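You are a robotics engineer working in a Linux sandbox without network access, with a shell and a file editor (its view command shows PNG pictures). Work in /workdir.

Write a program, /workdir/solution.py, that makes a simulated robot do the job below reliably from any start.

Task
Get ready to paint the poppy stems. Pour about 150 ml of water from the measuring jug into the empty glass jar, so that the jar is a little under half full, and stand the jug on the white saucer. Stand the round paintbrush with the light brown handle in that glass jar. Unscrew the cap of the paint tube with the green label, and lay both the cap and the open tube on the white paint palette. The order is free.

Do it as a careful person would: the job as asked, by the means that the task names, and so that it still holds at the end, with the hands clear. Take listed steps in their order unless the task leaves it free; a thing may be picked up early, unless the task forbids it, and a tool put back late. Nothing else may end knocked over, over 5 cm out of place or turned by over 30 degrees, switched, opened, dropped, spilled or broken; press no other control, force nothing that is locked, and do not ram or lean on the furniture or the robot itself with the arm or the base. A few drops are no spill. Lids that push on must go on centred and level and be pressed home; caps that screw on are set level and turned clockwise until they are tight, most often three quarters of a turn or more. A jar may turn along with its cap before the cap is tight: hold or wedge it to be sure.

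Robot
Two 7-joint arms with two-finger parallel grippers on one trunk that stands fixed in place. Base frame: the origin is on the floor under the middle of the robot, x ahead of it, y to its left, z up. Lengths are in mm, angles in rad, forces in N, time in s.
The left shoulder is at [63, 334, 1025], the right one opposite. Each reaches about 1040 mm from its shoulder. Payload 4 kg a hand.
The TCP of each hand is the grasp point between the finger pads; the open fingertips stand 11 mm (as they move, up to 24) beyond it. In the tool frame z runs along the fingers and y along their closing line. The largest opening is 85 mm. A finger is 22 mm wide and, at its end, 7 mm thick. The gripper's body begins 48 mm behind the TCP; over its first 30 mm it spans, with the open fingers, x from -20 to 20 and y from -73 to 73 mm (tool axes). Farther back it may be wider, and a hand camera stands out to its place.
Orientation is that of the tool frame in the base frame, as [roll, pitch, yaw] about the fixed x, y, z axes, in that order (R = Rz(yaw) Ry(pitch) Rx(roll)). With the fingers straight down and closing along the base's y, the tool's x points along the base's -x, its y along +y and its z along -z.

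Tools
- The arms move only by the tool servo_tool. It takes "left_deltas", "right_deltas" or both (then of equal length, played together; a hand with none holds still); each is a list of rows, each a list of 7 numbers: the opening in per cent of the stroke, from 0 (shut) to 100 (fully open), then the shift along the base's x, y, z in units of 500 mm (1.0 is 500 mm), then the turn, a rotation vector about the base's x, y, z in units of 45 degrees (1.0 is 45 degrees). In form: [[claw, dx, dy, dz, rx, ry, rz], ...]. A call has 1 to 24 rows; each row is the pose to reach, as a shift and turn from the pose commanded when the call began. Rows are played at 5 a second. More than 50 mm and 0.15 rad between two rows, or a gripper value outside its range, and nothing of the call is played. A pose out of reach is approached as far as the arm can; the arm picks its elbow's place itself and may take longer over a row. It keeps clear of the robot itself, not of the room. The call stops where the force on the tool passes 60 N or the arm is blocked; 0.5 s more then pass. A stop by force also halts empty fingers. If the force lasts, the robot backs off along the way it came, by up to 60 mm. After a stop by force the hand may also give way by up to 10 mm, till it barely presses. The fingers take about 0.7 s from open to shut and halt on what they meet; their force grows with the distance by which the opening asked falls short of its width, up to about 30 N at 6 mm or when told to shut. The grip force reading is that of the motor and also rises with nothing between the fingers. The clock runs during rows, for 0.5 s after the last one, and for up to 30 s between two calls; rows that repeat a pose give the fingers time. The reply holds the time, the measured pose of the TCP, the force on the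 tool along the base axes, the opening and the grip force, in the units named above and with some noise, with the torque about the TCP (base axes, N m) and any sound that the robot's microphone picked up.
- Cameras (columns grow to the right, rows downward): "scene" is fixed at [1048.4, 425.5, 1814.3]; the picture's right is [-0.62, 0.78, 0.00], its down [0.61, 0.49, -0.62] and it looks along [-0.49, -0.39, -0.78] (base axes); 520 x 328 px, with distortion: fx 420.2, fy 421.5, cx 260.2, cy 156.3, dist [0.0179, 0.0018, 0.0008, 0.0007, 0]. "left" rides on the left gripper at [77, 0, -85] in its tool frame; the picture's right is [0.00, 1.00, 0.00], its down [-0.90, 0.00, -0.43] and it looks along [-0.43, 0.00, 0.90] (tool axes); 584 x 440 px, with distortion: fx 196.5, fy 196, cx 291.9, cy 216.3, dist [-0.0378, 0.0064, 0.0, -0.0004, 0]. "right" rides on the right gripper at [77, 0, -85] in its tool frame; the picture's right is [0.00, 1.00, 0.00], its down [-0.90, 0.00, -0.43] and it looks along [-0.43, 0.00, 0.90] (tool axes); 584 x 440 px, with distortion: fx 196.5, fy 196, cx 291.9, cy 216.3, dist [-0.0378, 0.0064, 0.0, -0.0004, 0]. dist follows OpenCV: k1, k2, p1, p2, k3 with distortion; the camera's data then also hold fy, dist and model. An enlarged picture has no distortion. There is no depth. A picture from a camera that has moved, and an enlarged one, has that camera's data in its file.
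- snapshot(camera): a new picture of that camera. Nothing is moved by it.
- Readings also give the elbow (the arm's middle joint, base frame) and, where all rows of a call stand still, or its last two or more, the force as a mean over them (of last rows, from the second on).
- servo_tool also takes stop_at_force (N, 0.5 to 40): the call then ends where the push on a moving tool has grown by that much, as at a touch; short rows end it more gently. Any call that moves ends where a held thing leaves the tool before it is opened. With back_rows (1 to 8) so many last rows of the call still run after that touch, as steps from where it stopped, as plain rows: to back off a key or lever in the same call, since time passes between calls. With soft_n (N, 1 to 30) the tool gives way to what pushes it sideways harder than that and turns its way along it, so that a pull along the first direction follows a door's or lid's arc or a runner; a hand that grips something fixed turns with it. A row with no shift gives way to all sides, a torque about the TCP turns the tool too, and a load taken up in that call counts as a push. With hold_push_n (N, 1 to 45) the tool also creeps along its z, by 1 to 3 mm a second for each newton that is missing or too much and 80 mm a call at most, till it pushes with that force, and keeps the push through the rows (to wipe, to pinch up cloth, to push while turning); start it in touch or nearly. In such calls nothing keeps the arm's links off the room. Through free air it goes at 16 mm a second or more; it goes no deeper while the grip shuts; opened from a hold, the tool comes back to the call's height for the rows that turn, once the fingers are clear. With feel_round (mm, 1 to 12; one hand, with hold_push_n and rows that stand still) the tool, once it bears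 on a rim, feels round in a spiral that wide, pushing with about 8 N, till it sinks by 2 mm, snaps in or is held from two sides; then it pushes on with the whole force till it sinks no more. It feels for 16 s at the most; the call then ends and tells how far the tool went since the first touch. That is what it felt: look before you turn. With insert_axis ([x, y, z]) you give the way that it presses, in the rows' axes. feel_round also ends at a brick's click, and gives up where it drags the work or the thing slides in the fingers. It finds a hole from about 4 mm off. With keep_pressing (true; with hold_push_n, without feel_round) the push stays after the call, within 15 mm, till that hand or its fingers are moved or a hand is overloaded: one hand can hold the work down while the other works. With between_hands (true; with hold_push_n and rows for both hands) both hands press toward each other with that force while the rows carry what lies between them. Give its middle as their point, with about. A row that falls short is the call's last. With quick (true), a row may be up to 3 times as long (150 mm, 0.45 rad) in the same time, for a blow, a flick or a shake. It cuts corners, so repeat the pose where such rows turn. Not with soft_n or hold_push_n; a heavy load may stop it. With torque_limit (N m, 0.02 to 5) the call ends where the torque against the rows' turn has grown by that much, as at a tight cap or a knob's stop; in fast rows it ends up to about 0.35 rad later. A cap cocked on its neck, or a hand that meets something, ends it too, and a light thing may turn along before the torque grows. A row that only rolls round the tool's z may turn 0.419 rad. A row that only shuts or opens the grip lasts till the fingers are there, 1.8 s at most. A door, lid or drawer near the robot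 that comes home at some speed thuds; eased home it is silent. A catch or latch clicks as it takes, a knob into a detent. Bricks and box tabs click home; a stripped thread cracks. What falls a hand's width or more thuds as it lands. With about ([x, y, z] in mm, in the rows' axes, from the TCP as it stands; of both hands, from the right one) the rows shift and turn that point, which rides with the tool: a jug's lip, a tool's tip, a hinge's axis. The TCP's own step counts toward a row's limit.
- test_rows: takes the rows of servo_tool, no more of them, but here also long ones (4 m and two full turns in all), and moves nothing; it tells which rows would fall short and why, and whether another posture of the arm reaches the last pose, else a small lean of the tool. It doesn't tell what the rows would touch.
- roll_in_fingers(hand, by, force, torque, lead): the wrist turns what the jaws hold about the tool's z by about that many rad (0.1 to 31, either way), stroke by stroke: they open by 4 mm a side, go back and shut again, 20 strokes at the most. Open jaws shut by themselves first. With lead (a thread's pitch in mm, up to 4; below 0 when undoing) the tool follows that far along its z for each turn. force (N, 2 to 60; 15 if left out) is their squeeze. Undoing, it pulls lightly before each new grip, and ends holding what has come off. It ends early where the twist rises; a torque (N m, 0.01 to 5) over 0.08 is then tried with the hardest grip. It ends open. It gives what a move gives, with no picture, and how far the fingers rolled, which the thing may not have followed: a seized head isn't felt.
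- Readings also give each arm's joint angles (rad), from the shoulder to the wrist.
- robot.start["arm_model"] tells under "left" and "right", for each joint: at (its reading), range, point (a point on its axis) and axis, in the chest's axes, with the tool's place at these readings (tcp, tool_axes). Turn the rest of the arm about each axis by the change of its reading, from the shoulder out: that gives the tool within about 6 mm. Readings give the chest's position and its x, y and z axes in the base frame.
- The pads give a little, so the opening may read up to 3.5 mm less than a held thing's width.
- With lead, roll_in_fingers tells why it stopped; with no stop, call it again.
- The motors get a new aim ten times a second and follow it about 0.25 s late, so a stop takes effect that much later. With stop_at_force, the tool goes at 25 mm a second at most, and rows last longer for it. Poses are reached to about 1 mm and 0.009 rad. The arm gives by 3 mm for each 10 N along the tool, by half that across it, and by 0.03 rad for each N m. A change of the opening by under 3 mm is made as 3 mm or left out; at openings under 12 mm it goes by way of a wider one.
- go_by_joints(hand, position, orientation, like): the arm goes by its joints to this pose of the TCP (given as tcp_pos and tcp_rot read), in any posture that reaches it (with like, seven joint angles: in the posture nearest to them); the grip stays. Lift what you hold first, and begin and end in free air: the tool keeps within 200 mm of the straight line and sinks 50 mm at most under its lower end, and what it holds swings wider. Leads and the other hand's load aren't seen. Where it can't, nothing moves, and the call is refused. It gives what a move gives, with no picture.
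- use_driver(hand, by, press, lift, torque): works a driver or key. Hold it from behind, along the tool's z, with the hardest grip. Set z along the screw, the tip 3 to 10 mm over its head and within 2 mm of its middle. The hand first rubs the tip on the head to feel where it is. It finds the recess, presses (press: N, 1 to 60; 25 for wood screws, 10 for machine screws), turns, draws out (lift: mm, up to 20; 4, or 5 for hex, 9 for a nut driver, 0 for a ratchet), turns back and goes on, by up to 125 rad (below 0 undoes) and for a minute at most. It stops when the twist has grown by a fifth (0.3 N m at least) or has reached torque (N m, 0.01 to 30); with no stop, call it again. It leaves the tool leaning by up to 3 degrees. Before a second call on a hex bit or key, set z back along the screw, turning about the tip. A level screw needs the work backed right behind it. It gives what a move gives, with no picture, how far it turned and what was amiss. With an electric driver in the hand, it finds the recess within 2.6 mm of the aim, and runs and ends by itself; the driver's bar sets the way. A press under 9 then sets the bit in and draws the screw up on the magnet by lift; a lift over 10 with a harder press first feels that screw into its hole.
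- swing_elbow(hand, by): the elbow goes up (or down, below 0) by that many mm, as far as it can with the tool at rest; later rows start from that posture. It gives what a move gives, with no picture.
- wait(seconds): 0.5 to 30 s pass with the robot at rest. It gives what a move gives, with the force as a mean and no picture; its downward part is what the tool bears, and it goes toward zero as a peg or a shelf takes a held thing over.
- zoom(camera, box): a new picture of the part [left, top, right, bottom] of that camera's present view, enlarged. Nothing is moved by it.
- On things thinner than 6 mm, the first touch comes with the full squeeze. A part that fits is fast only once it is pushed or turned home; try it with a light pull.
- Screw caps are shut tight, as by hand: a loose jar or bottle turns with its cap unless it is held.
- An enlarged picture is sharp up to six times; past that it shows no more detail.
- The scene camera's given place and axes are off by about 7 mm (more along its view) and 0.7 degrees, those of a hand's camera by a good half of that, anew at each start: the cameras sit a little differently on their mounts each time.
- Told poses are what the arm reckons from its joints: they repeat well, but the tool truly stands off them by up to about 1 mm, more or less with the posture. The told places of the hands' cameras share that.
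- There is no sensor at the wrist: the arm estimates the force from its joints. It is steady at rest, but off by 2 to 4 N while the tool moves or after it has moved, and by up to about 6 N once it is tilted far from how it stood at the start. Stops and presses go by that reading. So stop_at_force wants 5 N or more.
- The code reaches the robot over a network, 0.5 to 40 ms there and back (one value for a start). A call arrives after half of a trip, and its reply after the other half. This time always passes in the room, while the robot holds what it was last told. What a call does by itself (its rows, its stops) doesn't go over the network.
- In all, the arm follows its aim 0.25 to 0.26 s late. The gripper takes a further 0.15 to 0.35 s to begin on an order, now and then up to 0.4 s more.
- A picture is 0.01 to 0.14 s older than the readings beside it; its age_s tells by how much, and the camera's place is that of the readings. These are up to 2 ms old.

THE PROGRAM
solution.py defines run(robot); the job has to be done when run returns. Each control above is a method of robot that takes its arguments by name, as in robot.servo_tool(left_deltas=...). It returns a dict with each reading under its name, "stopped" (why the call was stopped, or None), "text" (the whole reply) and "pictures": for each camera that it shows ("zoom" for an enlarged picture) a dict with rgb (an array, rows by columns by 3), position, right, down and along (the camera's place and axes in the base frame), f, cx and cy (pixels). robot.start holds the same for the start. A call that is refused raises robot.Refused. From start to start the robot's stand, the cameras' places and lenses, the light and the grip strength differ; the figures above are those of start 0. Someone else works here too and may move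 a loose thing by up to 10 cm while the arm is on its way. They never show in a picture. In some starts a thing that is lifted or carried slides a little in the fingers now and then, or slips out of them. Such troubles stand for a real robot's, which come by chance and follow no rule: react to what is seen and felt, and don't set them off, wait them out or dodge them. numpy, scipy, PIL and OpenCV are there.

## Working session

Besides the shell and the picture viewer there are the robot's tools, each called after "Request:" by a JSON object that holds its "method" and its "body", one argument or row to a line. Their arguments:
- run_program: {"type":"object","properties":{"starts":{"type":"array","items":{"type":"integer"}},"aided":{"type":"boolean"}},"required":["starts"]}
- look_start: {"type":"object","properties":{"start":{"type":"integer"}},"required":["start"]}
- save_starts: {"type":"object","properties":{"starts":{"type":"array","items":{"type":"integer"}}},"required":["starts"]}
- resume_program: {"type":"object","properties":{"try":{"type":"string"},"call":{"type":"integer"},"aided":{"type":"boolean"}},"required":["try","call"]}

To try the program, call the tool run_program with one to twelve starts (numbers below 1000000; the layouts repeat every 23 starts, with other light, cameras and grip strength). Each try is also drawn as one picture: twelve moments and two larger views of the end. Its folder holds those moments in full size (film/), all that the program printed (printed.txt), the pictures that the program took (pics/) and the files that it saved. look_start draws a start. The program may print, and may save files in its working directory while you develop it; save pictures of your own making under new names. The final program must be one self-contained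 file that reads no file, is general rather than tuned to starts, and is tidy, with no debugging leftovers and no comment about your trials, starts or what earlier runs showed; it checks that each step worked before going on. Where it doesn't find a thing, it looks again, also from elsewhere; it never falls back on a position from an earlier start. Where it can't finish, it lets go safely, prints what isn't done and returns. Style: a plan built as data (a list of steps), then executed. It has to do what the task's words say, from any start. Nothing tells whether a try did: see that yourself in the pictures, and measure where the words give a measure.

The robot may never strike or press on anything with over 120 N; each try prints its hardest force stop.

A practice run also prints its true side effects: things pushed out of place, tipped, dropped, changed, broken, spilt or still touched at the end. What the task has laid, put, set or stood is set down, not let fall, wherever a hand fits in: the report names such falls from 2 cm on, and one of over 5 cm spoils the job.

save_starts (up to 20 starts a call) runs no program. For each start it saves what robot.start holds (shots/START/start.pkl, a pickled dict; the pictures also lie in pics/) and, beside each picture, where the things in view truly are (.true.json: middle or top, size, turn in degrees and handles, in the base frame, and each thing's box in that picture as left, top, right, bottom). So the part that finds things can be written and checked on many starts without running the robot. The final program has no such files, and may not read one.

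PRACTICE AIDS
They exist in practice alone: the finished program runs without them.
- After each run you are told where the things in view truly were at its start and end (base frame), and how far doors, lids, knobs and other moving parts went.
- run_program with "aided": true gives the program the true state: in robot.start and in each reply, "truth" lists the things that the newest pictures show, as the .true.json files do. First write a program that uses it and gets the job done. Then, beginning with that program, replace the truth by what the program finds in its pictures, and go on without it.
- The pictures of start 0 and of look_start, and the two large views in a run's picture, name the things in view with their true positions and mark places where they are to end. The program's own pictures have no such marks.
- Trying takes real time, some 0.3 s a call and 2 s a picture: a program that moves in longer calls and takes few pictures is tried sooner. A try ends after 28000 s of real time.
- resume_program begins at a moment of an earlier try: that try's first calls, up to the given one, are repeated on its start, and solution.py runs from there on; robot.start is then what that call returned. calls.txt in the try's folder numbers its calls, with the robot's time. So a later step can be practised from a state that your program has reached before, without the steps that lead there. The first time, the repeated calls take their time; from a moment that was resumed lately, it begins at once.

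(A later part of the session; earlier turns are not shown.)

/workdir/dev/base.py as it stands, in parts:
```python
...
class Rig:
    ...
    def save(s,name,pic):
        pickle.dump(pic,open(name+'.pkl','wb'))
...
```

Request:
{"method": "run_program", "body": {
  "starts": [400001,411112,422223,433334,444445,455556,466667,477778,488889,500000,511111,522222]
}}

```text
start 400001: the program ran to its end; ended at 502 s after 198 calls; force stops 0; side effects: none; picture: runs/063_start400001/film.png
truly, at the start (base frame, mm): measuring jug middle [530.0, -295.0, 822.0], turned -90.0 degrees; glass jar middle [590.0, -160.0, 802.0], turned -90.0 degrees; saucer middle [730.0, -410.0, 760.0], turned -90.0 degrees; round paintbrush middle [528.0, -26.0, 769.0], turned 168.0 degrees; sap green paint tube middle [461.0, -143.0, 757.0], turned 1.0 degrees; paint palette middle [467.0, 366.0, 765.0], turned -84.0 degrees; tube cap middle [460.0, -104.0, 759.0], turned 1.0 degrees; poppy page middle [539.0, 69.0, 765.0], turned to -0.0 degrees (shut 0.0, open 160.0); sketchbook middle [533.0, 80.0, 761.0], turned -61.0 degrees; poppy study card middle [700.0, -230.0, 750.0], turned -86.0 degrees
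truly, at the end (base frame, mm): measuring jug middle [718.0, -400.0, 834.0], turned 136.0 degrees; glass jar middle [590.0, -160.0, 802.0], turned -90.0 degrees; saucer middle [729.0, -410.0, 760.0], turned -90.0 degrees; round paintbrush middle [594.0, -151.0, 825.0], turned -32.0 degrees; sap green paint tube middle [527.0, 305.0, 768.0], turned -36.0 degrees; paint palette middle [467.0, 366.0, 765.0], turned -84.0 degrees; tube cap middle [525.0, 405.0, 766.0], turned 90.0 degrees; palette lid middle [466.0, 362.0, 754.0], turned -84.0 degrees; pencil sketch middle [514.0, 641.0, 750.0], its own corners [[397.0, 780.0, 751.0], [422.0, 484.0, 750.0], [631.0, 502.0, 750.0], [606.0, 798.0, 750.0]], 100% lying open; terracotta water pot middle [695.0, 280.0, 795.0], turned -90.0 degrees
truly, parts that move: poppy page turns from 0 (shut) to 160 (open) degrees: -0 at the start, -0 to -0 on the way, -0 at the end; brass hook turns from 0 (shut) to 80 (open) degrees: 80 at the start, 80 to 80 on the way, 80 at the end; bamboo slats turns from 62 (shut) to 0 (open) degrees: 62.3 at the start, 62.3 to 62.3 on the way, 62.3 at the end; bamboo slats turns from 115 (shut) to 0 (open) degrees: 115.5 at the start, 115.5 to 115.5 on the way, 115.5 at the end; bamboo slats turns from 30 (shut) to 0 (open) degrees: 2.3 at the start, 2.3 to 2.3 on the way, 2.3 at the end; bamboo slats turns from 30 (shut) to 0 (open) degrees: -0 at the start, -0 to -0 on the way, -0 at the end; bamboo slats turns from 115 (shut) to 0 (open) degrees: 115.5 at the start, 115.5 to 115.5 on the way, 115.5 at the end; bamboo slats turns from 30 (shut) to 0 (open) degrees: 0 at the start, 0 to 0 on the way, 0 at the end
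All done.

start 411112: the program ran to its end; ended at 698 s after 275 calls; force stops 0; side effects: none; picture: runs/063_start411112/film.png
truly, at the start (base frame, mm): measuring jug middle [530.0, -345.0, 822.0], turned -90.0 degrees; glass jar middle [590.0, -210.0, 802.0], turned -90.0 degrees; saucer middle [730.0, -460.0, 760.0], turned -90.0 degrees; round paintbrush middle [528.0, -76.0, 769.0], turned 168.0 degrees; sap green paint tube middle [461.0, -193.0, 757.0], turned 1.0 degrees; paint palette middle [467.0, 316.0, 765.0], turned -84.0 degrees; tube cap middle [460.0, -154.0, 759.0], turned 1.0 degrees
truly, at the end (base frame, mm): measuring jug middle [713.0, -447.0, 835.0], turned 154.0 degrees; glass jar middle [590.0, -210.0, 802.0], turned -90.0 degrees; saucer middle [729.0, -457.0, 760.0], turned -89.0 degrees; round paintbrush middle [594.0, -201.0, 825.0], turned -37.0 degrees; sap green paint tube middle [525.0, 257.0, 768.0], turned -38.0 degrees; paint palette middle [467.0, 315.0, 765.0], turned -84.0 degrees; tube cap middle [525.0, 354.0, 766.0], turned 90.0 degrees; palette lid middle [466.0, 312.0, 754.0], turned -84.0 degrees; pencil sketch middle [514.0, 591.0, 750.0], its own corners [[397.0, 730.0, 751.0], [422.0, 434.0, 750.0], [631.0, 452.0, 750.0], [606.0, 748.0, 750.0]], 100% lying open; poppy study card middle [700.0, -280.0, 750.0], turned -86.0 degrees
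truly, parts that move: poppy page turns from 0 (shut) to 160 (open) degrees: -0 at the start, -0 to -0 on the way, -0 at the end; wooden paint box lid turns from 0 (shut) to 112 (open) degrees: 112 at the start, 112 to 112 on the way, 112 at the end; bamboo slats turns from 115 (shut) to 0 (open) degrees: 115.5 at the start, 115.5 to 115.5 on the way, 115.5 at the end; bamboo slats turns from 62 (shut) to 0 (open) degrees: 62.3 at the start, 62.3 to 62.3 on the way, 62.3 at the end; bamboo slats turns from 30 (shut) to 0 (open) degrees: 2.3 at the start, 2.3 to 2.3 on the way, 2.3 at the end; bamboo slats turns from 62 (shut) to 0 (open) degrees: 62.3 at the start, 62.3 to 62.3 on the way, 62.3 at the end; bamboo slats turns from 30 (shut) to 0 (open) degrees: -0 at the start, -0 to -0 on the way, -0 at the end; bamboo slats turns from 30 (shut) to 0 (open) degrees: 0 at the start, 0 to 0 on the way, 0 at the end
stand_jug: stopped in row 14 (right hand): the held thing left the tool
take_jug: the measuring jug was not found
take_jug: the measuring jug is no longer where it was
take_jug: the measuring jug is no longer where it was
take_jug: the measuring jug is no longer where it was
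take_jug: the measuring jug is no longer where it was
Not done: the jug stands on the saucer

start 422223: the program ran to its end; ended at 492 s after 198 calls; force stops 0; side effects: none; picture: runs/063_start422223/film.png
truly, at the start (base frame, mm): measuring jug middle [530.0, -345.0, 822.0], turned -90.0 degrees; glass jar middle [590.0, -210.0, 802.0], turned -90.0 degrees; saucer middle [730.0, -460.0, 760.0], turned -90.0 degrees; round paintbrush middle [528.0, -76.0, 769.0], turned 168.0 degrees; sap green paint tube middle [461.0, -193.0, 757.0], turned 1.0 degrees; paint palette middle [467.0, 316.0, 765.0], turned -84.0 degrees; poppy page middle [539.0, 19.0, 765.0], turned to -0.0 degrees (shut 0.0, open 160.0); tube cap middle [460.0, -154.0, 759.0], turned 1.0 degrees; sketchbook middle [533.0, 30.0, 761.0], turned -61.0 degrees
truly, at the end (base frame, mm): measuring jug middle [719.0, -451.0, 834.0], turned 134.0 degrees; glass jar middle [590.0, -210.0, 802.0], turned -90.0 degrees; saucer middle [729.0, -460.0, 760.0], turned -90.0 degrees; round paintbrush middle [595.0, -202.0, 825.0], turned -30.0 degrees; sap green paint tube middle [528.0, 259.0, 768.0], turned -38.0 degrees; paint palette middle [467.0, 316.0, 765.0], turned -84.0 degrees; tube cap middle [524.0, 355.0, 766.0], turned 88.0 degrees; palette lid middle [466.0, 312.0, 754.0], turned -84.0 degrees; pencil sketch middle [514.0, 591.0, 750.0], its own corners [[397.0, 730.0, 751.0], [422.0, 434.0, 750.0], [631.0, 452.0, 750.0], [606.0, 748.0, 750.0]], 100% lying open; poppy study card middle [700.0, -280.0, 750.0], turned -86.0 degrees
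truly, parts that move: poppy page turns from 0 (shut) to 160 (open) degrees: -0 at the start, -0 to -0 on the way, -0 at the end; brass hook turns from 0 (shut) to 80 (open) degrees: 80 at the start, 80 to 80 on the way, 80 at the end; bamboo slats turns from 115 (shut) to 0 (open) degrees: 115.5 at the start, 115.5 to 115.5 on the way, 115.5 at the end; bamboo slats turns from 62 (shut) to 0 (open) degrees: 62.3 at the start, 62.3 to 62.3 on the way, 62.3 at the end; bamboo slats turns from 30 (shut) to 0 (open) degrees: 2.3 at the start, 2.3 to 2.3 on the way, 2.3 at the end; bamboo slats turns from 62 (shut) to 0 (open) degrees: 62.3 at the start, 62.3 to 62.3 on the way, 62.3 at the end; bamboo slats turns from 30 (shut) to 0 (open) degrees: -0 at the start, -0 to -0 on the way, -0 at the end; bamboo slats turns from 30 (shut) to 0 (open) degrees: 0 at the start, 0 to 0 on the way, 0 at the end
All done.

start 433334: the program ran to its end; ended at 489 s after 196 calls; force stops 0; side effects: none; picture: runs/063_start433334/film.png
truly, at the start (base frame, mm): measuring jug middle [530.0, -345.0, 822.0], turned -90.0 degrees; glass jar middle [590.0, -210.0, 802.0], turned -90.0 degrees; saucer middle [730.0, -460.0, 760.0], turned -90.0 degrees; round paintbrush middle [528.0, -76.0, 769.0], turned 168.0 degrees; sap green paint tube middle [461.0, -193.0, 757.0], turned 1.0 degrees; paint palette middle [467.0, 316.0, 765.0], turned -84.0 degrees; poppy page middle [539.0, 19.0, 765.0], turned to -0.0 degrees (shut 0.0, open 160.0); sketchbook middle [533.0, 30.0, 761.0], turned -61.0 degrees; tube cap middle [460.0, -154.0, 759.0], turned 1.0 degrees; palette lid middle [466.0, 312.0, 754.0], turned -84.0 degrees; terracotta water pot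 middle [695.0, 230.0, 795.0], turned -90.0 degrees; violet paint tube middle [712.0, 125.0, 760.0], turned 6.0 degrees
truly, at the end (base frame, mm): measuring jug middle [720.0, -449.0, 834.0], turned 135.0 degrees; glass jar middle [590.0, -210.0, 802.0], turned -90.0 degrees; saucer middle [730.0, -460.0, 760.0], turned -90.0 degrees; round paintbrush middle [594.0, -201.0, 825.0], turned -34.0 degrees; sap green paint tube middle [526.0, 259.0, 768.0], turned -39.0 degrees; paint palette middle [467.0, 316.0, 765.0], turned -84.0 degrees; tube cap middle [520.0, 357.0, 766.0], turned 90.0 degrees; palette lid middle [466.0, 312.0, 754.0], turned -84.0 degrees; pencil sketch middle [514.0, 591.0, 750.0], its own corners [[397.0, 730.0, 751.0], [422.0, 434.0, 750.0], [631.0, 452.0, 750.0], [606.0, 748.0, 750.0]], 100% lying open; poppy study card middle [700.0, -280.0, 750.0], turned -86.0 degrees
truly, parts that move: poppy page turns from 0 (shut) to 160 (open) degrees: -0 at the start, -0 to -0 on the way, -0 at the end; wooden paint box lid turns from 0 (shut) to 112 (open) degrees: 112 at the start, 112 to 112 on the way, 112 at the end; bamboo slats turns from 115 (shut) to 0 (open) degrees: 115.5 at the start, 115.5 to 115.5 on the way, 115.5 at the end; bamboo slats turns from 62 (shut) to 0 (open) degrees: 62.3 at the start, 62.3 to 62.3 on the way, 62.3 at the end; bamboo slats turns from 30 (shut) to 0 (open) degrees: 2.3 at the start, 2.3 to 2.3 on the way, 2.3 at the end; bamboo slats turns from 30 (shut) to 0 (open) degrees: -0 at the start, -0 to -0 on the way, -0 at the end; bamboo slats turns from 30 (shut) to 0 (open) degrees: 0 at the start, 0 to 0 on the way, 0 at the end; bamboo slats turns from 115 (shut) to 0 (open) degrees: 115.5 at the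 start, 115.5 to 115.5 on the way, 115.5 at the end
All done.

start 444445: the program ran to its end; ended at 490 s after 196 calls; force stops 0; side effects: none; picture: runs/063_start444445/film.png
truly, at the start (base frame, mm): measuring jug middle [530.0, -345.0, 822.0], turned -90.0 degrees; glass jar middle [590.0, -210.0, 802.0], turned -90.0 degrees; saucer middle [730.0, -460.0, 760.0], turned -90.0 degrees; round paintbrush middle [528.0, -76.0, 769.0], turned 168.0 degrees; sap green paint tube middle [461.0, -193.0, 757.0], turned 1.0 degrees; paint palette middle [467.0, 316.0, 765.0], turned -84.0 degrees; tube cap middle [460.0, -154.0, 759.0], turned 1.0 degrees; poppy page middle [539.0, 19.0, 765.0], turned to -0.0 degrees (shut 0.0, open 160.0); sketchbook middle [533.0, 30.0, 761.0], turned -61.0 degrees; poppy study card middle [700.0, -280.0, 750.0], turned -86.0 degrees
truly, at the end (base frame, mm): measuring jug middle [720.0, -449.0, 834.0], turned 133.0 degrees; glass jar middle [590.0, -210.0, 802.0], turned -90.0 degrees; saucer middle [730.0, -460.0, 760.0], turned -92.0 degrees; round paintbrush middle [592.0, -201.0, 825.0], turned -34.0 degrees; sap green paint tube middle [524.0, 254.0, 768.0], turned -40.0 degrees; paint palette middle [467.0, 316.0, 765.0], turned -84.0 degrees; tube cap middle [524.0, 353.0, 766.0], turned 90.0 degrees; palette lid middle [466.0, 312.0, 754.0], turned -84.0 degrees; pencil sketch middle [514.0, 591.0, 750.0], its own corners [[397.0, 730.0, 751.0], [422.0, 434.0, 750.0], [631.0, 452.0, 750.0], [606.0, 748.0, 750.0]], 100% lying open; poppy study card middle [700.0, -280.0, 750.0], turned -86.0 degrees
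truly, parts that move: poppy page turns from 0 (shut) to 160 (open) degrees: -0 at the start, -0 to -0 on the way, -0 at the end; wooden paint box lid turns from 0 (shut) to 112 (open) degrees: 112 at the start, 112 to 112 on the way, 112 at the end; bamboo slats turns from 62 (shut) to 0 (open) degrees: 62.3 at the start, 62.3 to 62.3 on the way, 62.3 at the end; bamboo slats turns from 30 (shut) to 0 (open) degrees: 2.3 at the start, 2.3 to 2.3 on the way, 2.3 at the end; bamboo slats turns from 115 (shut) to 0 (open) degrees: 115.5 at the start, 115.5 to 115.5 on the way, 115.5 at the end; bamboo slats turns from 30 (shut) to 0 (open) degrees: -0 at the start, -0 to -0 on the way, -0 at the end; bamboo slats turns from 30 (shut) to 0 (open) degrees: 0 at the start, 0 to 0 on the way, 0 at the end; bamboo slats turns from 115 (shut) to 0 (open) degrees: 115.5 at the start, 115.5 to 115.5 on the way, 115.5 at the end
All done.

start 455556: the program ran to its end; ended at 501 s after 199 calls; force stops 0; side effects: none; picture: runs/063_start455556/film.png
truly, at the start (base frame, mm): measuring jug middle [530.0, -295.0, 822.0], turned -90.0 degrees; glass jar middle [590.0, -160.0, 802.0], turned -90.0 degrees; saucer middle [730.0, -410.0, 760.0], turned -90.0 degrees; round paintbrush middle [528.0, -26.0, 769.0], turned 168.0 degrees; sap green paint tube middle [461.0, -143.0, 757.0], turned 1.0 degrees; paint palette middle [467.0, 366.0, 765.0], turned -84.0 degrees; tube cap middle [460.0, -104.0, 759.0], turned 1.0 degrees; poppy page middle [539.0, 69.0, 765.0], turned to -0.0 degrees (shut 0.0, open 160.0)
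truly, at the end (base frame, mm): measuring jug middle [718.0, -399.0, 834.0], turned 140.0 degrees; glass jar middle [590.0, -160.0, 802.0], turned -90.0 degrees; saucer middle [730.0, -409.0, 760.0], turned -89.0 degrees; round paintbrush middle [593.0, -151.0, 825.0], turned -35.0 degrees; sap green paint tube middle [525.0, 303.0, 768.0], turned -36.0 degrees; paint palette middle [467.0, 366.0, 765.0], turned -84.0 degrees; tube cap middle [519.0, 404.0, 766.0], turned 90.0 degrees; palette lid middle [466.0, 362.0, 754.0], turned -84.0 degrees; pencil sketch middle [514.0, 641.0, 750.0], its own corners [[397.0, 780.0, 751.0], [422.0, 484.0, 750.0], [631.0, 502.0, 750.0], [606.0, 798.0, 750.0]], 100% lying open; terracotta water pot middle [695.0, 280.0, 795.0], turned -90.0 degrees
truly, parts that move: poppy page turns from 0 (shut) to 160 (open) degrees: -0 at the start, -0 to -0 on the way, -0 at the end; wooden paint box lid turns from 0 (shut) to 112 (open) degrees: 112 at the start, 112 to 112 on the way, 112 at the end; bamboo slats turns from 62 (shut) to 0 (open) degrees: 62.3 at the start, 62.3 to 62.3 on the way, 62.3 at the end; bamboo slats turns from 115 (shut) to 0 (open) degrees: 115.5 at the start, 115.5 to 115.5 on the way, 115.5 at the end; bamboo slats turns from 30 (shut) to 0 (open) degrees: 2.3 at the start, 2.3 to 2.3 on the way, 2.3 at the end; bamboo slats turns from 30 (shut) to 0 (open) degrees: -0 at the start, -0 to -0 on the way, -0 at the end; bamboo slats turns from 62 (shut) to 0 (open) degrees: 62.3 at the start, 62.3 to 62.3 on the way, 62.3 at the end; bamboo slats turns from 115 (shut) to 0 (open) degrees: 115.5 at the start, 115.5 to 115.5 on the way, 115.5 at the end
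All done.

start 466667: the program ran to its end; ended at 504 s after 198 calls; force stops 0; side effects: none; picture: runs/063_start466667/film.png
truly, at the start (base frame, mm): measuring jug middle [530.0, -295.0, 822.0], turned -90.0 degrees; glass jar middle [590.0, -160.0, 802.0], turned -90.0 degrees; saucer middle [730.0, -410.0, 760.0], turned -90.0 degrees; round paintbrush middle [528.0, -26.0, 769.0], turned 168.0 degrees; sap green paint tube middle [461.0, -143.0, 757.0], turned 1.0 degrees; paint palette middle [467.0, 366.0, 765.0], turned -84.0 degrees; tube cap middle [460.0, -104.0, 759.0], turned 1.0 degrees; poppy page middle [539.0, 69.0, 765.0], turned to -0.0 degrees (shut 0.0, open 160.0); sketchbook middle [533.0, 80.0, 761.0], turned -61.0 degrees
truly, at the end (base frame, mm): measuring jug middle [719.0, -400.0, 834.0], turned 134.0 degrees; glass jar middle [590.0, -160.0, 802.0], turned -90.0 degrees; saucer middle [729.0, -410.0, 760.0], turned -90.0 degrees; round paintbrush middle [593.0, -151.0, 825.0], turned -37.0 degrees; sap green paint tube middle [528.0, 308.0, 768.0], turned -36.0 degrees; paint palette middle [467.0, 366.0, 765.0], turned -84.0 degrees; tube cap middle [521.0, 405.0, 766.0], turned 90.0 degrees; palette lid middle [466.0, 362.0, 754.0], turned -84.0 degrees; pencil sketch middle [514.0, 641.0, 750.0], its own corners [[397.0, 780.0, 751.0], [422.0, 484.0, 750.0], [631.0, 502.0, 750.0], [606.0, 798.0, 750.0]], 100% lying open; terracotta water pot middle [695.0, 280.0, 795.0], turned -90.0 degrees
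truly, parts that move: poppy page turns from 0 (shut) to 160 (open) degrees: -0 at the start, -0 to -0 on the way, -0 at the end; bamboo slats turns from 62 (shut) to 0 (open) degrees: 62.3 at the start, 62.3 to 62.3 on the way, 62.3 at the end; bamboo slats turns from 115 (shut) to 0 (open) degrees: 115.5 at the start, 115.5 to 115.5 on the way, 115.5 at the end; bamboo slats turns from 30 (shut) to 0 (open) degrees: 2.3 at the start, 2.3 to 2.3 on the way, 2.3 at the end; bamboo slats turns from 30 (shut) to 0 (open) degrees: -0 at the start, -0 to -0 on the way, -0 at the end; bamboo slats turns from 30 (shut) to 0 (open) degrees: 0 at the start, 0 to 0 on the way, 0 at the end
All done.

start 477778: the program ran to its end; ended at 495 s after 198 calls; force stops 0; side effects: none; picture: runs/063_start477778/film.png
truly, at the start (base frame, mm): measuring jug middle [530.0, -295.0, 822.0], turned -90.0 degrees; glass jar middle [590.0, -160.0, 802.0], turned -90.0 degrees; saucer middle [730.0, -410.0, 760.0], turned -90.0 degrees; round paintbrush middle [528.0, -26.0, 769.0], turned 168.0 degrees; sap green paint tube middle [461.0, -143.0, 757.0], turned 1.0 degrees; paint palette middle [467.0, 366.0, 765.0], turned -84.0 degrees; poppy page middle [539.0, 69.0, 765.0], turned to -0.0 degrees (shut 0.0, open 160.0); sketchbook middle [533.0, 80.0, 761.0], turned -61.0 degrees; palette lid middle [466.0, 362.0, 754.0], turned -84.0 degrees; tube cap middle [460.0, -104.0, 759.0], turned 1.0 degrees; terracotta water pot middle [695.0, 280.0, 795.0], turned -90.0 degrees; violet paint tube middle [712.0, 175.0, 760.0], turned 6.0 degrees; cobalt blue paint tube middle [739.0, 178.0, 765.0], turned -41.0 degrees; mauve paint tube middle [748.0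, 155.0, 767.0], turned -51.0 degrees; orange paint tube middle [737.0, 105.0, 754.0], turned -82.0 degrees; wooden paint box middle [749.0, 174.0, 765.0], turned -84.0 degrees
truly, at the end (base frame, mm): measuring jug middle [718.0, -400.0, 834.0], turned 135.0 degrees; glass jar middle [590.0, -160.0, 802.0], turned -90.0 degrees; saucer middle [729.0, -410.0, 760.0], turned -90.0 degrees; round paintbrush middle [593.0, -151.0, 825.0], turned -31.0 degrees; sap green paint tube middle [525.0, 306.0, 768.0], turned -36.0 degrees; paint palette middle [467.0, 366.0, 765.0], turned -84.0 degrees; tube cap middle [524.0, 405.0, 766.0], turned 91.0 degrees; palette lid middle [466.0, 362.0, 754.0], turned -84.0 degrees; pencil sketch middle [514.0, 641.0, 750.0], its own corners [[397.0, 780.0, 751.0], [422.0, 484.0, 750.0], [631.0, 502.0, 750.0], [606.0, 798.0, 750.0]], 100% lying open; terracotta water pot middle [695.0, 280.0, 795.0], turned -90.0 degrees
truly, parts that move: poppy page turns from 0 (shut) to 160 (open) degrees: -0 at the start, -0 to -0 on the way, -0 at the end; wooden paint box lid turns from 0 (shut) to 112 (open) degrees: 112 at the start, 112 to 112 on the way, 112 at the end; bamboo slats turns from 62 (shut) to 0 (open) degrees: 62.3 at the start, 62.3 to 62.3 on the way, 62.3 at the end; bamboo slats turns from 115 (shut) to 0 (open) degrees: 115.5 at the start, 115.5 to 115.5 on the way, 115.5 at the end; bamboo slats turns from 30 (shut) to 0 (open) degrees: 2.3 at the start, 2.3 to 2.3 on the way, 2.3 at the end; bamboo slats turns from 30 (shut) to 0 (open) degrees: -0 at the start, -0 to -0 on the way, -0 at the end; bamboo slats turns from 115 (shut) to 0 (open) degrees: 115.5 at the start, 115.5 to 115.5 on the way, 115.5 at the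 end; bamboo slats turns from 30 (shut) to 0 (open) degrees: 0 at the start, 0 to 0 on the way, 0 at the end
All done.

start 488889: the program ran to its end; ended at 495 s after 196 calls; force stops 0; side effects: none; picture: runs/063_start488889/film.png
truly, at the start (base frame, mm): measuring jug middle [530.0, -345.0, 822.0], turned -90.0 degrees; glass jar middle [590.0, -210.0, 802.0], turned -90.0 degrees; saucer middle [730.0, -460.0, 760.0], turned -90.0 degrees; round paintbrush middle [528.0, -76.0, 769.0], turned 168.0 degrees; sap green paint tube middle [461.0, -193.0, 757.0], turned 1.0 degrees; paint palette middle [467.0, 316.0, 765.0], turned -84.0 degrees; poppy page middle [539.0, 19.0, 765.0], turned to -0.0 degrees (shut 0.0, open 160.0); sketchbook middle [533.0, 30.0, 761.0], turned -61.0 degrees; violet paint tube middle [712.0, 125.0, 760.0], turned 6.0 degrees; terracotta water pot middle [695.0, 230.0, 795.0], turned -90.0 degrees; cobalt blue paint tube middle [739.0, 128.0, 765.0], turned -41.0 degrees; mauve paint tube middle [748.0, 105.0, 767.0], turned -51.0 degrees; orange paint tube middle [737.0, 55.0, 754.0], turned -82.0 degrees; tube cap middle [754.0, 83.0, 760.0], turned 97.0 degrees; wooden paint box middle [749.0, 124.0, 765.0], turned -84.0 degrees; lemon yellow paint tube middle [752.0, 44.0, 757.0], turned -80.0 degrees
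truly, at the end (base frame, mm): measuring jug middle [718.0, -450.0, 834.0], turned 134.0 degrees; glass jar middle [590.0, -210.0, 802.0], turned -90.0 degrees; saucer middle [729.0, -460.0, 760.0], turned -90.0 degrees; round paintbrush middle [593.0, -201.0, 825.0], turned -32.0 degrees; sap green paint tube middle [528.0, 255.0, 768.0], turned -40.0 degrees; paint palette middle [467.0, 316.0, 765.0], turned -84.0 degrees; tube cap middle [522.0, 354.0, 766.0], turned 89.0 degrees; palette lid middle [466.0, 312.0, 754.0], turned -84.0 degrees; pencil sketch middle [514.0, 591.0, 750.0], its own corners [[397.0, 730.0, 751.0], [422.0, 434.0, 750.0], [631.0, 452.0, 750.0], [606.0, 748.0, 750.0]], 100% lying open; poppy study card middle [700.0, -280.0, 750.0], turned -86.0 degrees
truly, parts that move: poppy page turns from 0 (shut) to 160 (open) degrees: -0 at the start, -0 to -0 on the way, -0 at the end; brass hook turns from 0 (shut) to 80 (open) degrees: 80 at the start, 80 to 80 on the way, 80 at the end; bamboo slats turns from 62 (shut) to 0 (open) degrees: 62.3 at the start, 62.3 to 62.3 on the way, 62.3 at the end; bamboo slats turns from 30 (shut) to 0 (open) degrees: 2.3 at the start, 2.3 to 2.3 on the way, 2.3 at the end; bamboo slats turns from 115 (shut) to 0 (open) degrees: 115.5 at the start, 115.5 to 115.5 on the way, 115.5 at the end; bamboo slats turns from 30 (shut) to 0 (open) degrees: -0 at the start, -0 to -0 on the way, -0 at the end; bamboo slats turns from 30 (shut) to 0 (open) degrees: 0 at the start, 0 to 0 on the way, 0 at the end
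All done.

start 500000: the program ran to its end; ended at 493 s after 198 calls; force stops 0; side effects: none; picture: runs/063_start500000/film.png
truly, at the start (base frame, mm): measuring jug middle [580.0, -295.0, 822.0], turned -90.0 degrees; glass jar middle [640.0, -160.0, 802.0], turned -90.0 degrees; saucer middle [780.0, -410.0, 760.0], turned -90.0 degrees; round paintbrush middle [578.0, -26.0, 769.0], turned 168.0 degrees; sap green paint tube middle [511.0, -143.0, 757.0], turned 1.0 degrees; paint palette middle [517.0, 366.0, 765.0], turned -84.0 degrees; poppy page middle [589.0, 69.0, 765.0], turned to -0.0 degrees (shut 0.0, open 160.0); sketchbook middle [583.0, 80.0, 761.0], turned -61.0 degrees; tube cap middle [510.0, -104.0, 759.0], turned 1.0 degrees
truly, at the end (base frame, mm): measuring jug middle [770.0, -399.0, 834.0], turned 134.0 degrees; glass jar middle [640.0, -160.0, 802.0], turned -90.0 degrees; saucer middle [780.0, -410.0, 760.0], turned -90.0 degrees; round paintbrush middle [642.0, -151.0, 825.0], turned -33.0 degrees; sap green paint tube middle [577.0, 306.0, 768.0], turned -39.0 degrees; paint palette middle [517.0, 366.0, 765.0], turned -84.0 degrees; palette lid middle [516.0, 362.0, 754.0], turned -84.0 degrees; tube cap middle [571.0, 399.0, 766.0], turned 88.0 degrees; pencil sketch middle [564.0, 641.0, 750.0], its own corners [[447.0, 780.0, 751.0], [472.0, 484.0, 750.0], [681.0, 502.0, 750.0], [656.0, 798.0, 750.0]], 100% lying open
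truly, parts that move: poppy page turns from 0 (shut) to 160 (open) degrees: -0 at the start, -0 to -0 on the way, -0 at the end; bamboo slats turns from 115 (shut) to 0 (open) degrees: 115.5 at the start, 115.5 to 115.5 on the way, 115.5 at the end; bamboo slats turns from 62 (shut) to 0 (open) degrees: 62.3 at the start, 62.3 to 62.3 on the way, 62.3 at the end; bamboo slats turns from 30 (shut) to 0 (open) degrees: -0 at the start, -0 to -0 on the way, -0 at the end; bamboo slats turns from 30 (shut) to 0 (open) degrees: 2.3 at the start, 2.3 to 2.3 on the way, 2.3 at the end; bamboo slats turns from 115 (shut) to 0 (open) degrees: 115.5 at the start, 115.5 to 115.5 on the way, 115.5 at the end; bamboo slats turns from 30 (shut) to 0 (open) degrees: 0 at the start, 0 to 0 on the way, 0 at the end; bamboo slats turns from 34 (shut) to 0 (open) degrees: 33.7 at the start, 33.7 to 33.7 on the way, 33.7 at the end
All done.

start 511111: the program ran to its end; ended at 689 s after 363 calls; force stops 0; side effects: tube green broken; picture: runs/063_start511111/film.png
truly, at the start (base frame, mm): measuring jug middle [530.0, -295.0, 822.0], turned -90.0 degrees; glass jar middle [590.0, -160.0, 802.0], turned -90.0 degrees; saucer middle [730.0, -410.0, 760.0], turned -90.0 degrees; round paintbrush middle [528.0, -26.0, 769.0], turned 168.0 degrees; sap green paint tube middle [461.0, -143.0, 757.0], turned 1.0 degrees; paint palette middle [467.0, 366.0, 765.0], turned -84.0 degrees; poppy page middle [539.0, 69.0, 765.0], turned to -0.0 degrees (shut 0.0, open 160.0); sketchbook middle [533.0, 80.0, 761.0], turned -61.0 degrees; tube cap middle [460.0, -104.0, 759.0], turned 1.0 degrees
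truly, at the end (base frame, mm): measuring jug middle [722.0, -399.0, 834.0], turned 131.0 degrees; glass jar middle [590.0, -160.0, 802.0], turned -90.0 degrees; saucer middle [731.0, -410.0, 760.0], turned -91.0 degrees; round paintbrush middle [594.0, -151.0, 825.0], turned -37.0 degrees; sap green paint tube middle [462.0, -142.0, 757.0], turned 1.0 degrees; paint palette middle [467.0, 366.0, 765.0], turned -84.0 degrees; palette lid middle [466.0, 362.0, 754.0], turned -84.0 degrees; pencil sketch middle [514.0, 641.0, 750.0], its own corners [[397.0, 780.0, 751.0], [422.0, 484.0, 750.0], [631.0, 502.0, 750.0], [606.0, 798.0, 750.0]], 100% lying open; terracotta water pot middle [695.0, 280.0, 795.0], turned -90.0 degrees; tube cap middle [461.0, -104.0, 759.0], turned 1.0 degrees
truly, parts that move: poppy page turns from 0 (shut) to 160 (open) degrees: -0 at the start, -0 to -0 on the way, -0 at the end; brass hook turns from 0 (shut) to 80 (open) degrees: 80 at the start, 80 to 80 on the way, 80 at the end; bamboo slats turns from 62 (shut) to 0 (open) degrees: 62.3 at the start, 62.3 to 62.3 on the way, 62.3 at the end; bamboo slats turns from 115 (shut) to 0 (open) degrees: 115.5 at the start, 115.5 to 115.5 on the way, 115.5 at the end; bamboo slats turns from 30 (shut) to 0 (open) degrees: 2.3 at the start, 2.3 to 2.3 on the way, 2.3 at the end; bamboo slats turns from 30 (shut) to 0 (open) degrees: -0 at the start, -0 to -0 on the way, -0 at the end; bamboo slats turns from 115 (shut) to 0 (open) degrees: 115.5 at the start, 115.5 to 115.5 on the way, 115.5 at the end; bamboo slats turns from 30 (shut) to 0 (open) degrees: 0 at the start, 0 to 0 on the way, 0 at the end
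take_tube: no light grip came about: 0.1 N at 20.1 mm
take_tube: no light grip came about: 0.0 N at 19.5 mm
take_tube: no light grip came about: 0.1 N at 20.1 mm
take_tube: no light grip came about: 0.0 N at 20.1 mm
take_tube: no light grip came about: 0.2 N at 20.1 mm
take_tube: no light grip came about: 0.0 N at 19.5 mm
Not done: the green tube is open; the cap is on the palette; the open tube is on the palette

start 522222: the program ran to its end; ended at 498 s after 200 calls; force stops 0; side effects: none; picture: runs/063_start522222/film.png
truly, at the start (base frame, mm): measuring jug middle [530.0, -345.0, 822.0], turned -90.0 degrees; glass jar middle [590.0, -210.0, 802.0], turned -90.0 degrees; saucer middle [730.0, -460.0, 760.0], turned -90.0 degrees; round paintbrush middle [528.0, -76.0, 769.0], turned 168.0 degrees; sap green paint tube middle [461.0, -193.0, 757.0], turned 1.0 degrees; paint palette middle [467.0, 316.0, 765.0], turned -84.0 degrees; poppy page middle [539.0, 19.0, 765.0], turned to -0.0 degrees (shut 0.0, open 160.0); sketchbook middle [533.0, 30.0, 761.0], turned -61.0 degrees; tube cap middle [460.0, -154.0, 759.0], turned 1.0 degrees; violet paint tube middle [712.0, 125.0, 760.0], turned 6.0 degrees; brass hook middle [873.0, 122.0, 899.0], turned to 80.0 degrees (shut 0.0, open 80.0); orange paint tube middle [737.0, 55.0, 754.0], turned -82.0 degrees; mauve paint tube middle [748.0, 105.0, 767.0], turned -51.0 degrees; cobalt blue paint tube middle [739.0, 128.0, 765.0], turned -41.0 degrees; lemon yellow paint tube middle [752.0, 44.0, 757.0], turned -80.0 degrees; terracotta water pot middle [695.0, 230.0, 795.0], turned -90.0 degrees
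truly, at the end (base frame, mm): measuring jug middle [718.0, -450.0, 834.0], turned 135.0 degrees; glass jar middle [590.0, -210.0, 802.0], turned -90.0 degrees; saucer middle [729.0, -460.0, 760.0], turned -90.0 degrees; round paintbrush middle [594.0, -201.0, 825.0], turned -31.0 degrees; sap green paint tube middle [526.0, 254.0, 768.0], turned -39.0 degrees; paint palette middle [467.0, 315.0, 765.0], turned -84.0 degrees; tube cap middle [523.0, 352.0, 766.0], turned 90.0 degrees; palette lid middle [466.0, 312.0, 754.0], turned -84.0 degrees; pencil sketch middle [514.0, 591.0, 750.0], its own corners [[397.0, 730.0, 751.0], [422.0, 434.0, 750.0], [631.0, 452.0, 750.0], [606.0, 748.0, 750.0]], 100% lying open; poppy study card middle [700.0, -280.0, 750.0], turned -86.0 degrees
truly, parts that move: poppy page turns from 0 (shut) to 160 (open) degrees: -0 at the start, -0 to -0 on the way, -0 at the end; brass hook turns from 0 (shut) to 80 (open) degrees: 80 at the start, 80 to 80 on the way, 80 at the end; bamboo slats turns from 115 (shut) to 0 (open) degrees: 115.5 at the start, 115.5 to 115.5 on the way, 115.5 at the end; bamboo slats turns from 62 (shut) to 0 (open) degrees: 62.3 at the start, 62.3 to 62.3 on the way, 62.3 at the end; bamboo slats turns from 30 (shut) to 0 (open) degrees: 2.3 at the start, 2.3 to 2.3 on the way, 2.3 at the end; bamboo slats turns from 62 (shut) to 0 (open) degrees: 62.3 at the start, 62.3 to 62.3 on the way, 62.3 at the end; bamboo slats turns from 30 (shut) to 0 (open) degrees: -0 at the start, -0 to -0 on the way, -0 at the end; bamboo slats turns from 30 (shut) to 0 (open) degrees: 0 at the start, 0 to 0 on the way, 0 at the end
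All done.
```

```bash
cd /workdir && sed -n 100,135p runs/063_start511111/calls.txt | tr '\n' ';'; echo; sed -n 84,112p runs/063_start411112/calls.txt | tr '\n' ';'; ls runs/063_start411112/pics | grep png | tr '\n' ' '
```

```text
100 242.3 s servo_tool;101 243.5 s servo_tool;102 245.3 s servo_tool;103 246.4 s servo_tool;104 248.2 s servo_tool;105 249.4 s servo_tool;106 251.2 s servo_tool;107 252.3 s servo_tool;108 254.2 s servo_tool;109 255.3 s servo_tool;110 257.2 s servo_tool;111 258.3 s servo_tool;112 260.5 s servo_tool;113 261.6 s servo_tool;114 263.4 s servo_tool;115 264.5 s servo_tool;116 266.3 s servo_tool;117 267.4 s servo_tool;118 269.2 s servo_tool;119 270.4 s servo_tool;120 272.2 s servo_tool;121 273.3 s servo_tool;122 275.1 s servo_tool;123 276.2 s servo_tool;124 278.0 s servo_tool;125 279.1 s servo_tool;126 280.9 s servo_tool;127 282.3 s servo_tool;128 284.5 s servo_tool;129 289.7 s go_by_joints;130 289.7 s zoom;131 291.4 s servo_tool;132 296.7 s go_by_joints;133 298.4 s servo_tool;134 298.4 s zoom;135 299.8 s servo_tool;
84 212.8 s zoom;85 215.6 s go_by_joints;86 215.6 s zoom;87 217.1 s go_by_joints;88 217.1 s zoom;89 219.3 s go_by_joints;90 219.3 s zoom;91 221.4 s go_by_joints;92 221.4 s zoom;93 223.5 s go_by_joints;94 223.5 s zoom;95 228.1 s go_by_joints;96 228.2 s zoom;97 232.7 s go_by_joints;98 232.7 s zoom;99 247.7 s go_by_joints;100 247.7 s zoom;101 253.8 s go_by_joints;102 253.9 s zoom;103 263.2 s go_by_joints;104 263.2 s zoom;105 266.0 s go_by_joints;106 266.0 s zoom;107 268.8 s go_by_joints;108 268.8 s zoom;109 270.3 s go_by_joints;110 270.3 s zoom;111 272.5 s go_by_joints;112 272.6 s zoom;000_left.png 000_right.png 000_scene.png 005_zoom.png 007_zoom.png 010_zoom.png 012_zoom.png 016_zoom.png 019_zoom.png 021_zoom.png 024_zoom.png 027_zoom.png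 030_zoom.png 032_zoom.png 034_zoom.png 038_zoom.png 044_zoom.png 048_zoom.png 051_zoom.png 052_zoom.png 056_zoom.png 057_zoom.png 058_zoom.png 064_zoom.png 065_zoom.png 066_zoom.png 072_zoom.png 073_zoom.png 074_zoom.png 080_zoom.png 081_zoom.png 082_zoom.png 088_zoom.png 089_zoom.png 096_zoom.png 103_zoom.png 105_zoom.png 108_zoom.png 110_zoom.png 112_zoom.png 114_zoom.png 116_zoom.png 119_zoom.png 122_zoom.png 124_zoom.png 127_zoom.png 129_zoom.png 131_zoom.png 133_zoom.png 135_zoom.png 137_zoom.png 139_zoom.png 142_zoom.png 144_zoom.png 147_zoom.png 149_zoom.png 152_zoom.png 155_zoom.png 157_zoom.png 160_zoom.png 163_zoom.png 165_zoom.png 167_zoom.png 171_zoom.png 173_zoom.png 175_zoom.png 177_zoom.png 180_zoom.png 182_zoom.png 184_zoom.png 186_zoom.png 188_zoom.png 191_zoom.png 193_zoom.png 195_zoom.png 199_zoom.png 201_zoom.png 205_zoom.png 223_zoom.png 224_zoom.png 232_zoom.png 235_zoom.png 245_zoom.png 248_zoom.png 249_zoom.png 254_zoom.png 264_zoom.png 266_zoom.png 269_zoom.png 274_zoom.png 283_zoom.png 288_zoom.png 289_zoom.png 291_zoom.png 300_zoom.png 301_zoom.png 304_zoom.png 308_zoom.png 311_zoom.png 313_zoom.png 
```

View /workdir/runs/063_start411112/film.png

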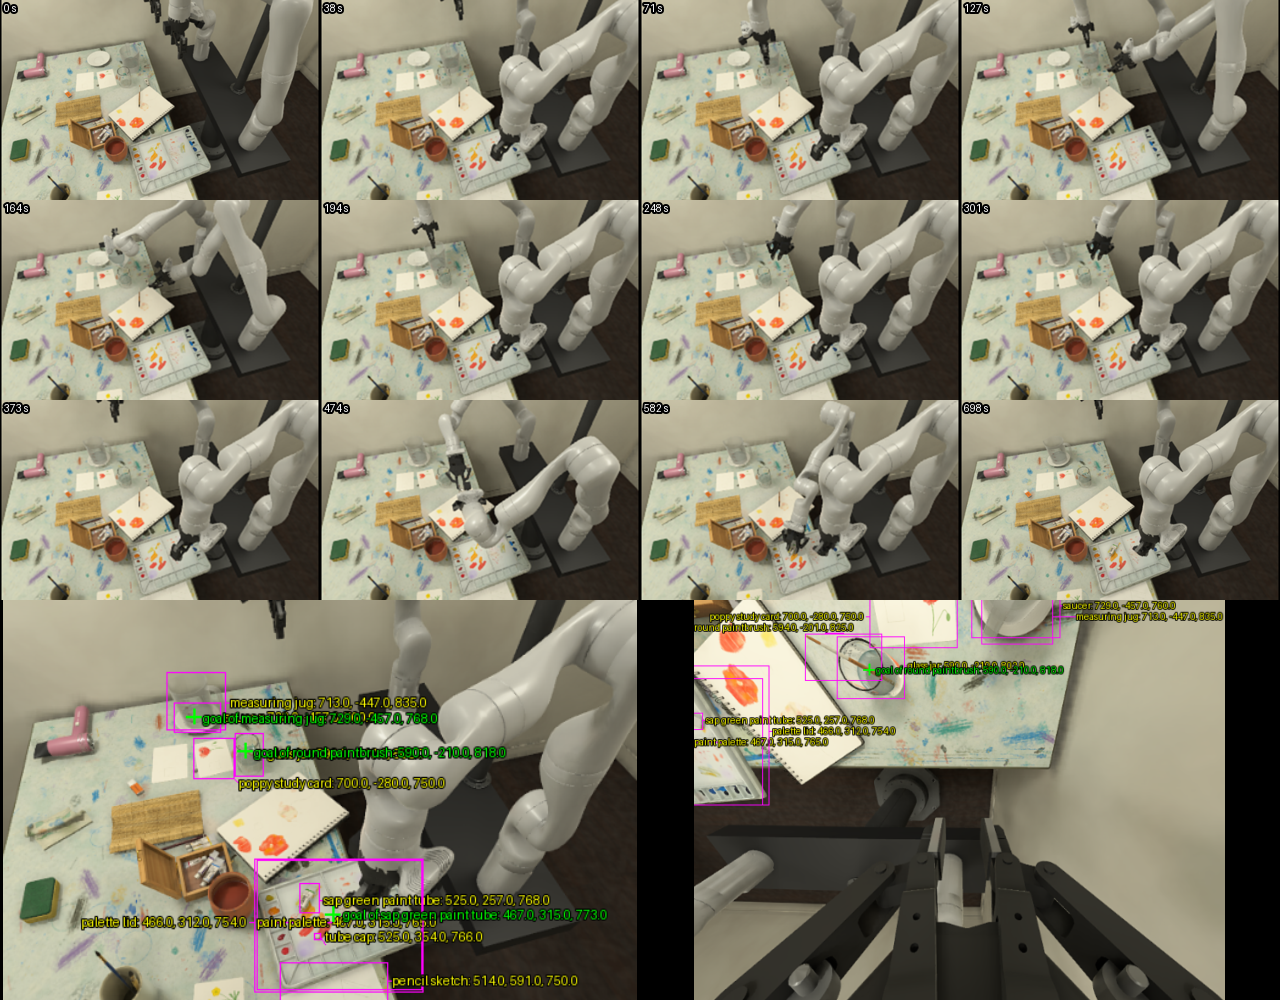

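```bash
cd /workdir && cat dev/mont.py; cat dev/lib.py; sed -n 66,86p runs/063_start411112/calls.txt | tr '\n' ';'; python3 - <<'EOF'
from PIL import Image
d='/workdir/runs/063_start411112/pics/'
names=['096','103','105','108','110','147','149','152','155']
W=Image.new('RGB',(3*440,3*332))
for i,n in enumerate(names):
    W.paste(Image.open(d+n+'_zoom.png').resize((440,332)),((i%3)*440,(i//3)*332))
W.save('/tmp/m.png')
EOF
```

```text
import sys,pickle,cv2,numpy as np,os
def load(f):
    if f.endswith('.pkl'): return pickle.load(open(f,'rb'))['rgb'][:,:,::-1].copy()
    return cv2.imread(f)
def mont(files,cols,out,W=None,label=True):
    ims=[load(f) if isinstance(f,str) else f for f in files]
    if W: ims=[cv2.resize(i,(W,int(i.shape[0]*W/i.shape[1])),interpolation=cv2.INTER_AREA if W<i.shape[1] else cv2.INTER_CUBIC) for i in ims]
    h=max(i.shape[0] for i in ims); w=max(i.shape[1] for i in ims)
    rows=(len(ims)+cols-1)//cols
    o=np.zeros((rows*h,cols*w,3),np.uint8)
    for k,i in enumerate(ims):
        y,x=k//cols*h,k%cols*w
        o[y:y+i.shape[0],x:x+i.shape[1]]=i
        if label and isinstance(files[k],str): cv2.putText(o,'/'.join(files[k].split('/')[-2:])[-28:-4],(x+3,y+12),0,0.4,(0,255,0),1)
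    cv2.imwrite(out,o)
if __name__=='__main__':
    mont(sys.argv[3:],int(sys.argv[1]),'/workdir/v/m.png',int(sys.argv[2]) or None)
import glob,pickle,sys,time,json
sys.path.insert(0,'/workdir/dev')
from mont import mont
for f in sorted(glob.glob('/workdir/src/*.py')): exec(compile(open(f).read(),f,'exec'))
np.set_printoptions(precision=2,suppress=True,linewidth=200)
def LV(f,err=np.zeros(6)):
    p=pickle.load(open(f,'rb')); t=p['tcp']; v=View(p,pose(*t) if isinstance(t,tuple) else t,np.array(err)); v.rgb=p['rgb']; v.truth={t['name']:t for t in (p.get('truth') or [])[::-1]}; v.pic=p; return v
def stretch(im,lo=.5,hi=99.5):
    a,b=np.percentile(im[im.sum(-1)>0],[lo,hi]); return np.clip((im-a)/(b-a)*255,0,255).astype(np.uint8)
def rect(v,T,ur,vr,s,g=None):
    us=np.arange(ur[0],ur[1],1/s); vs=np.arange(vr[1],vr[0],-1/s)
    P=place(T)+us[None,:,None]*T[:3,0]+vs[:,None,None]*T[:3,1]
    im=stretch(cv2.remap(v.rgb[:,:,::-1],v.project(P).astype(np.float32),None,cv2.INTER_CUBIC))
    if g:
        ov=im.copy()
        for u in range(int(np.ceil(ur[0]/g))*g,int(ur[1]),g):
            x=int(round((u-ur[0])*s)); cv2.line(ov,(x,0),(x,9999),(255,255,0),1)
            for i in(im,ov): cv2.putText(i,str(u),(x+2,10),0,0.35,(0,0,255),1)
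        for u in range(int(np.ceil(vr[0]/g))*g,int(vr[1]),g):
            y=int(round((vr[1]-u)*s)); cv2.line(ov,(0,y),(9999,y),(255,255,0),1)
            for i in(im,ov): cv2.putText(i,str(u),(2,y-2),0,0.35,(0,0,255),1)
        im=cv2.addWeighted(im,0.75,ov,0.25,0)
    return im
def draw(v,P,scale=1,col=(0,255,0),im=None):
    if im is None: im=cv2.resize(stretch(v.rgb[:,:,::-1]),None,fx=scale,fy=scale,interpolation=cv2.INTER_CUBIC)
    for u,w in v.project(np.reshape(P,(-1,3))):
        u,w=int(round((u+.5)*scale-.5)),int(round((w+.5)*scale-.5))
        if 0<=u<im.shape[1] and 0<=w<im.shape[0]: im[w:w+2,u:u+2]=col
    return im
def LD(f):
    p=pickle.load(open(f,'rb')); v=View(p,p['tcp'],p['err']); v.rgb=p['rgb']; v.pic=p; v.at=p['at']; v.table=p['table']; v.truth=p['known']; v.name=f.split('/')[-1][:-4]; return v
def G(run,pat): return sorted(glob.glob(f'/workdir/runs/{run}/{pat}.pkl'))
def sheet(files,cols=4,w=440,out='/workdir/v/m.png',f=None):
    ims=[]
    for x in files:
        v=LD(x); im=f(v) if f else stretch(v.rgb[:,:,::-1])
        im=cv2.resize(im,(w,int(w*.753)),interpolation=cv2.INTER_AREA); cv2.putText(im,x.split('/')[-2][4:]+' '+v.name,(3,12),0,.42,(0,0,255),1); ims.append(im)
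    while len(ims)%cols: ims.append(ims[0]*0)
    cv2.imwrite(out,np.vstack([np.hstack(ims[i:i+cols]) for i in range(0,len(ims),cols)]))
66 168.1 s zoom;67 168.3 s zoom;68 170.9 s servo_tool;69 173.9 s wait;70 175.5 s servo_tool;71 177.5 s wait;72 177.5 s zoom;73 177.6 s zoom;74 183.1 s servo_tool;75 185.0 s servo_tool;76 186.6 s servo_tool;77 193.7 s go_by_joints;78 193.7 s zoom;79 199.9 s servo_tool;80 203.2 s servo_tool;81 204.9 s servo_tool;82 206.1 s servo_tool;83 212.8 s go_by_joints;84 212.8 s zoom;85 215.6 s go_by_joints;86 215.6 s zoom;
```

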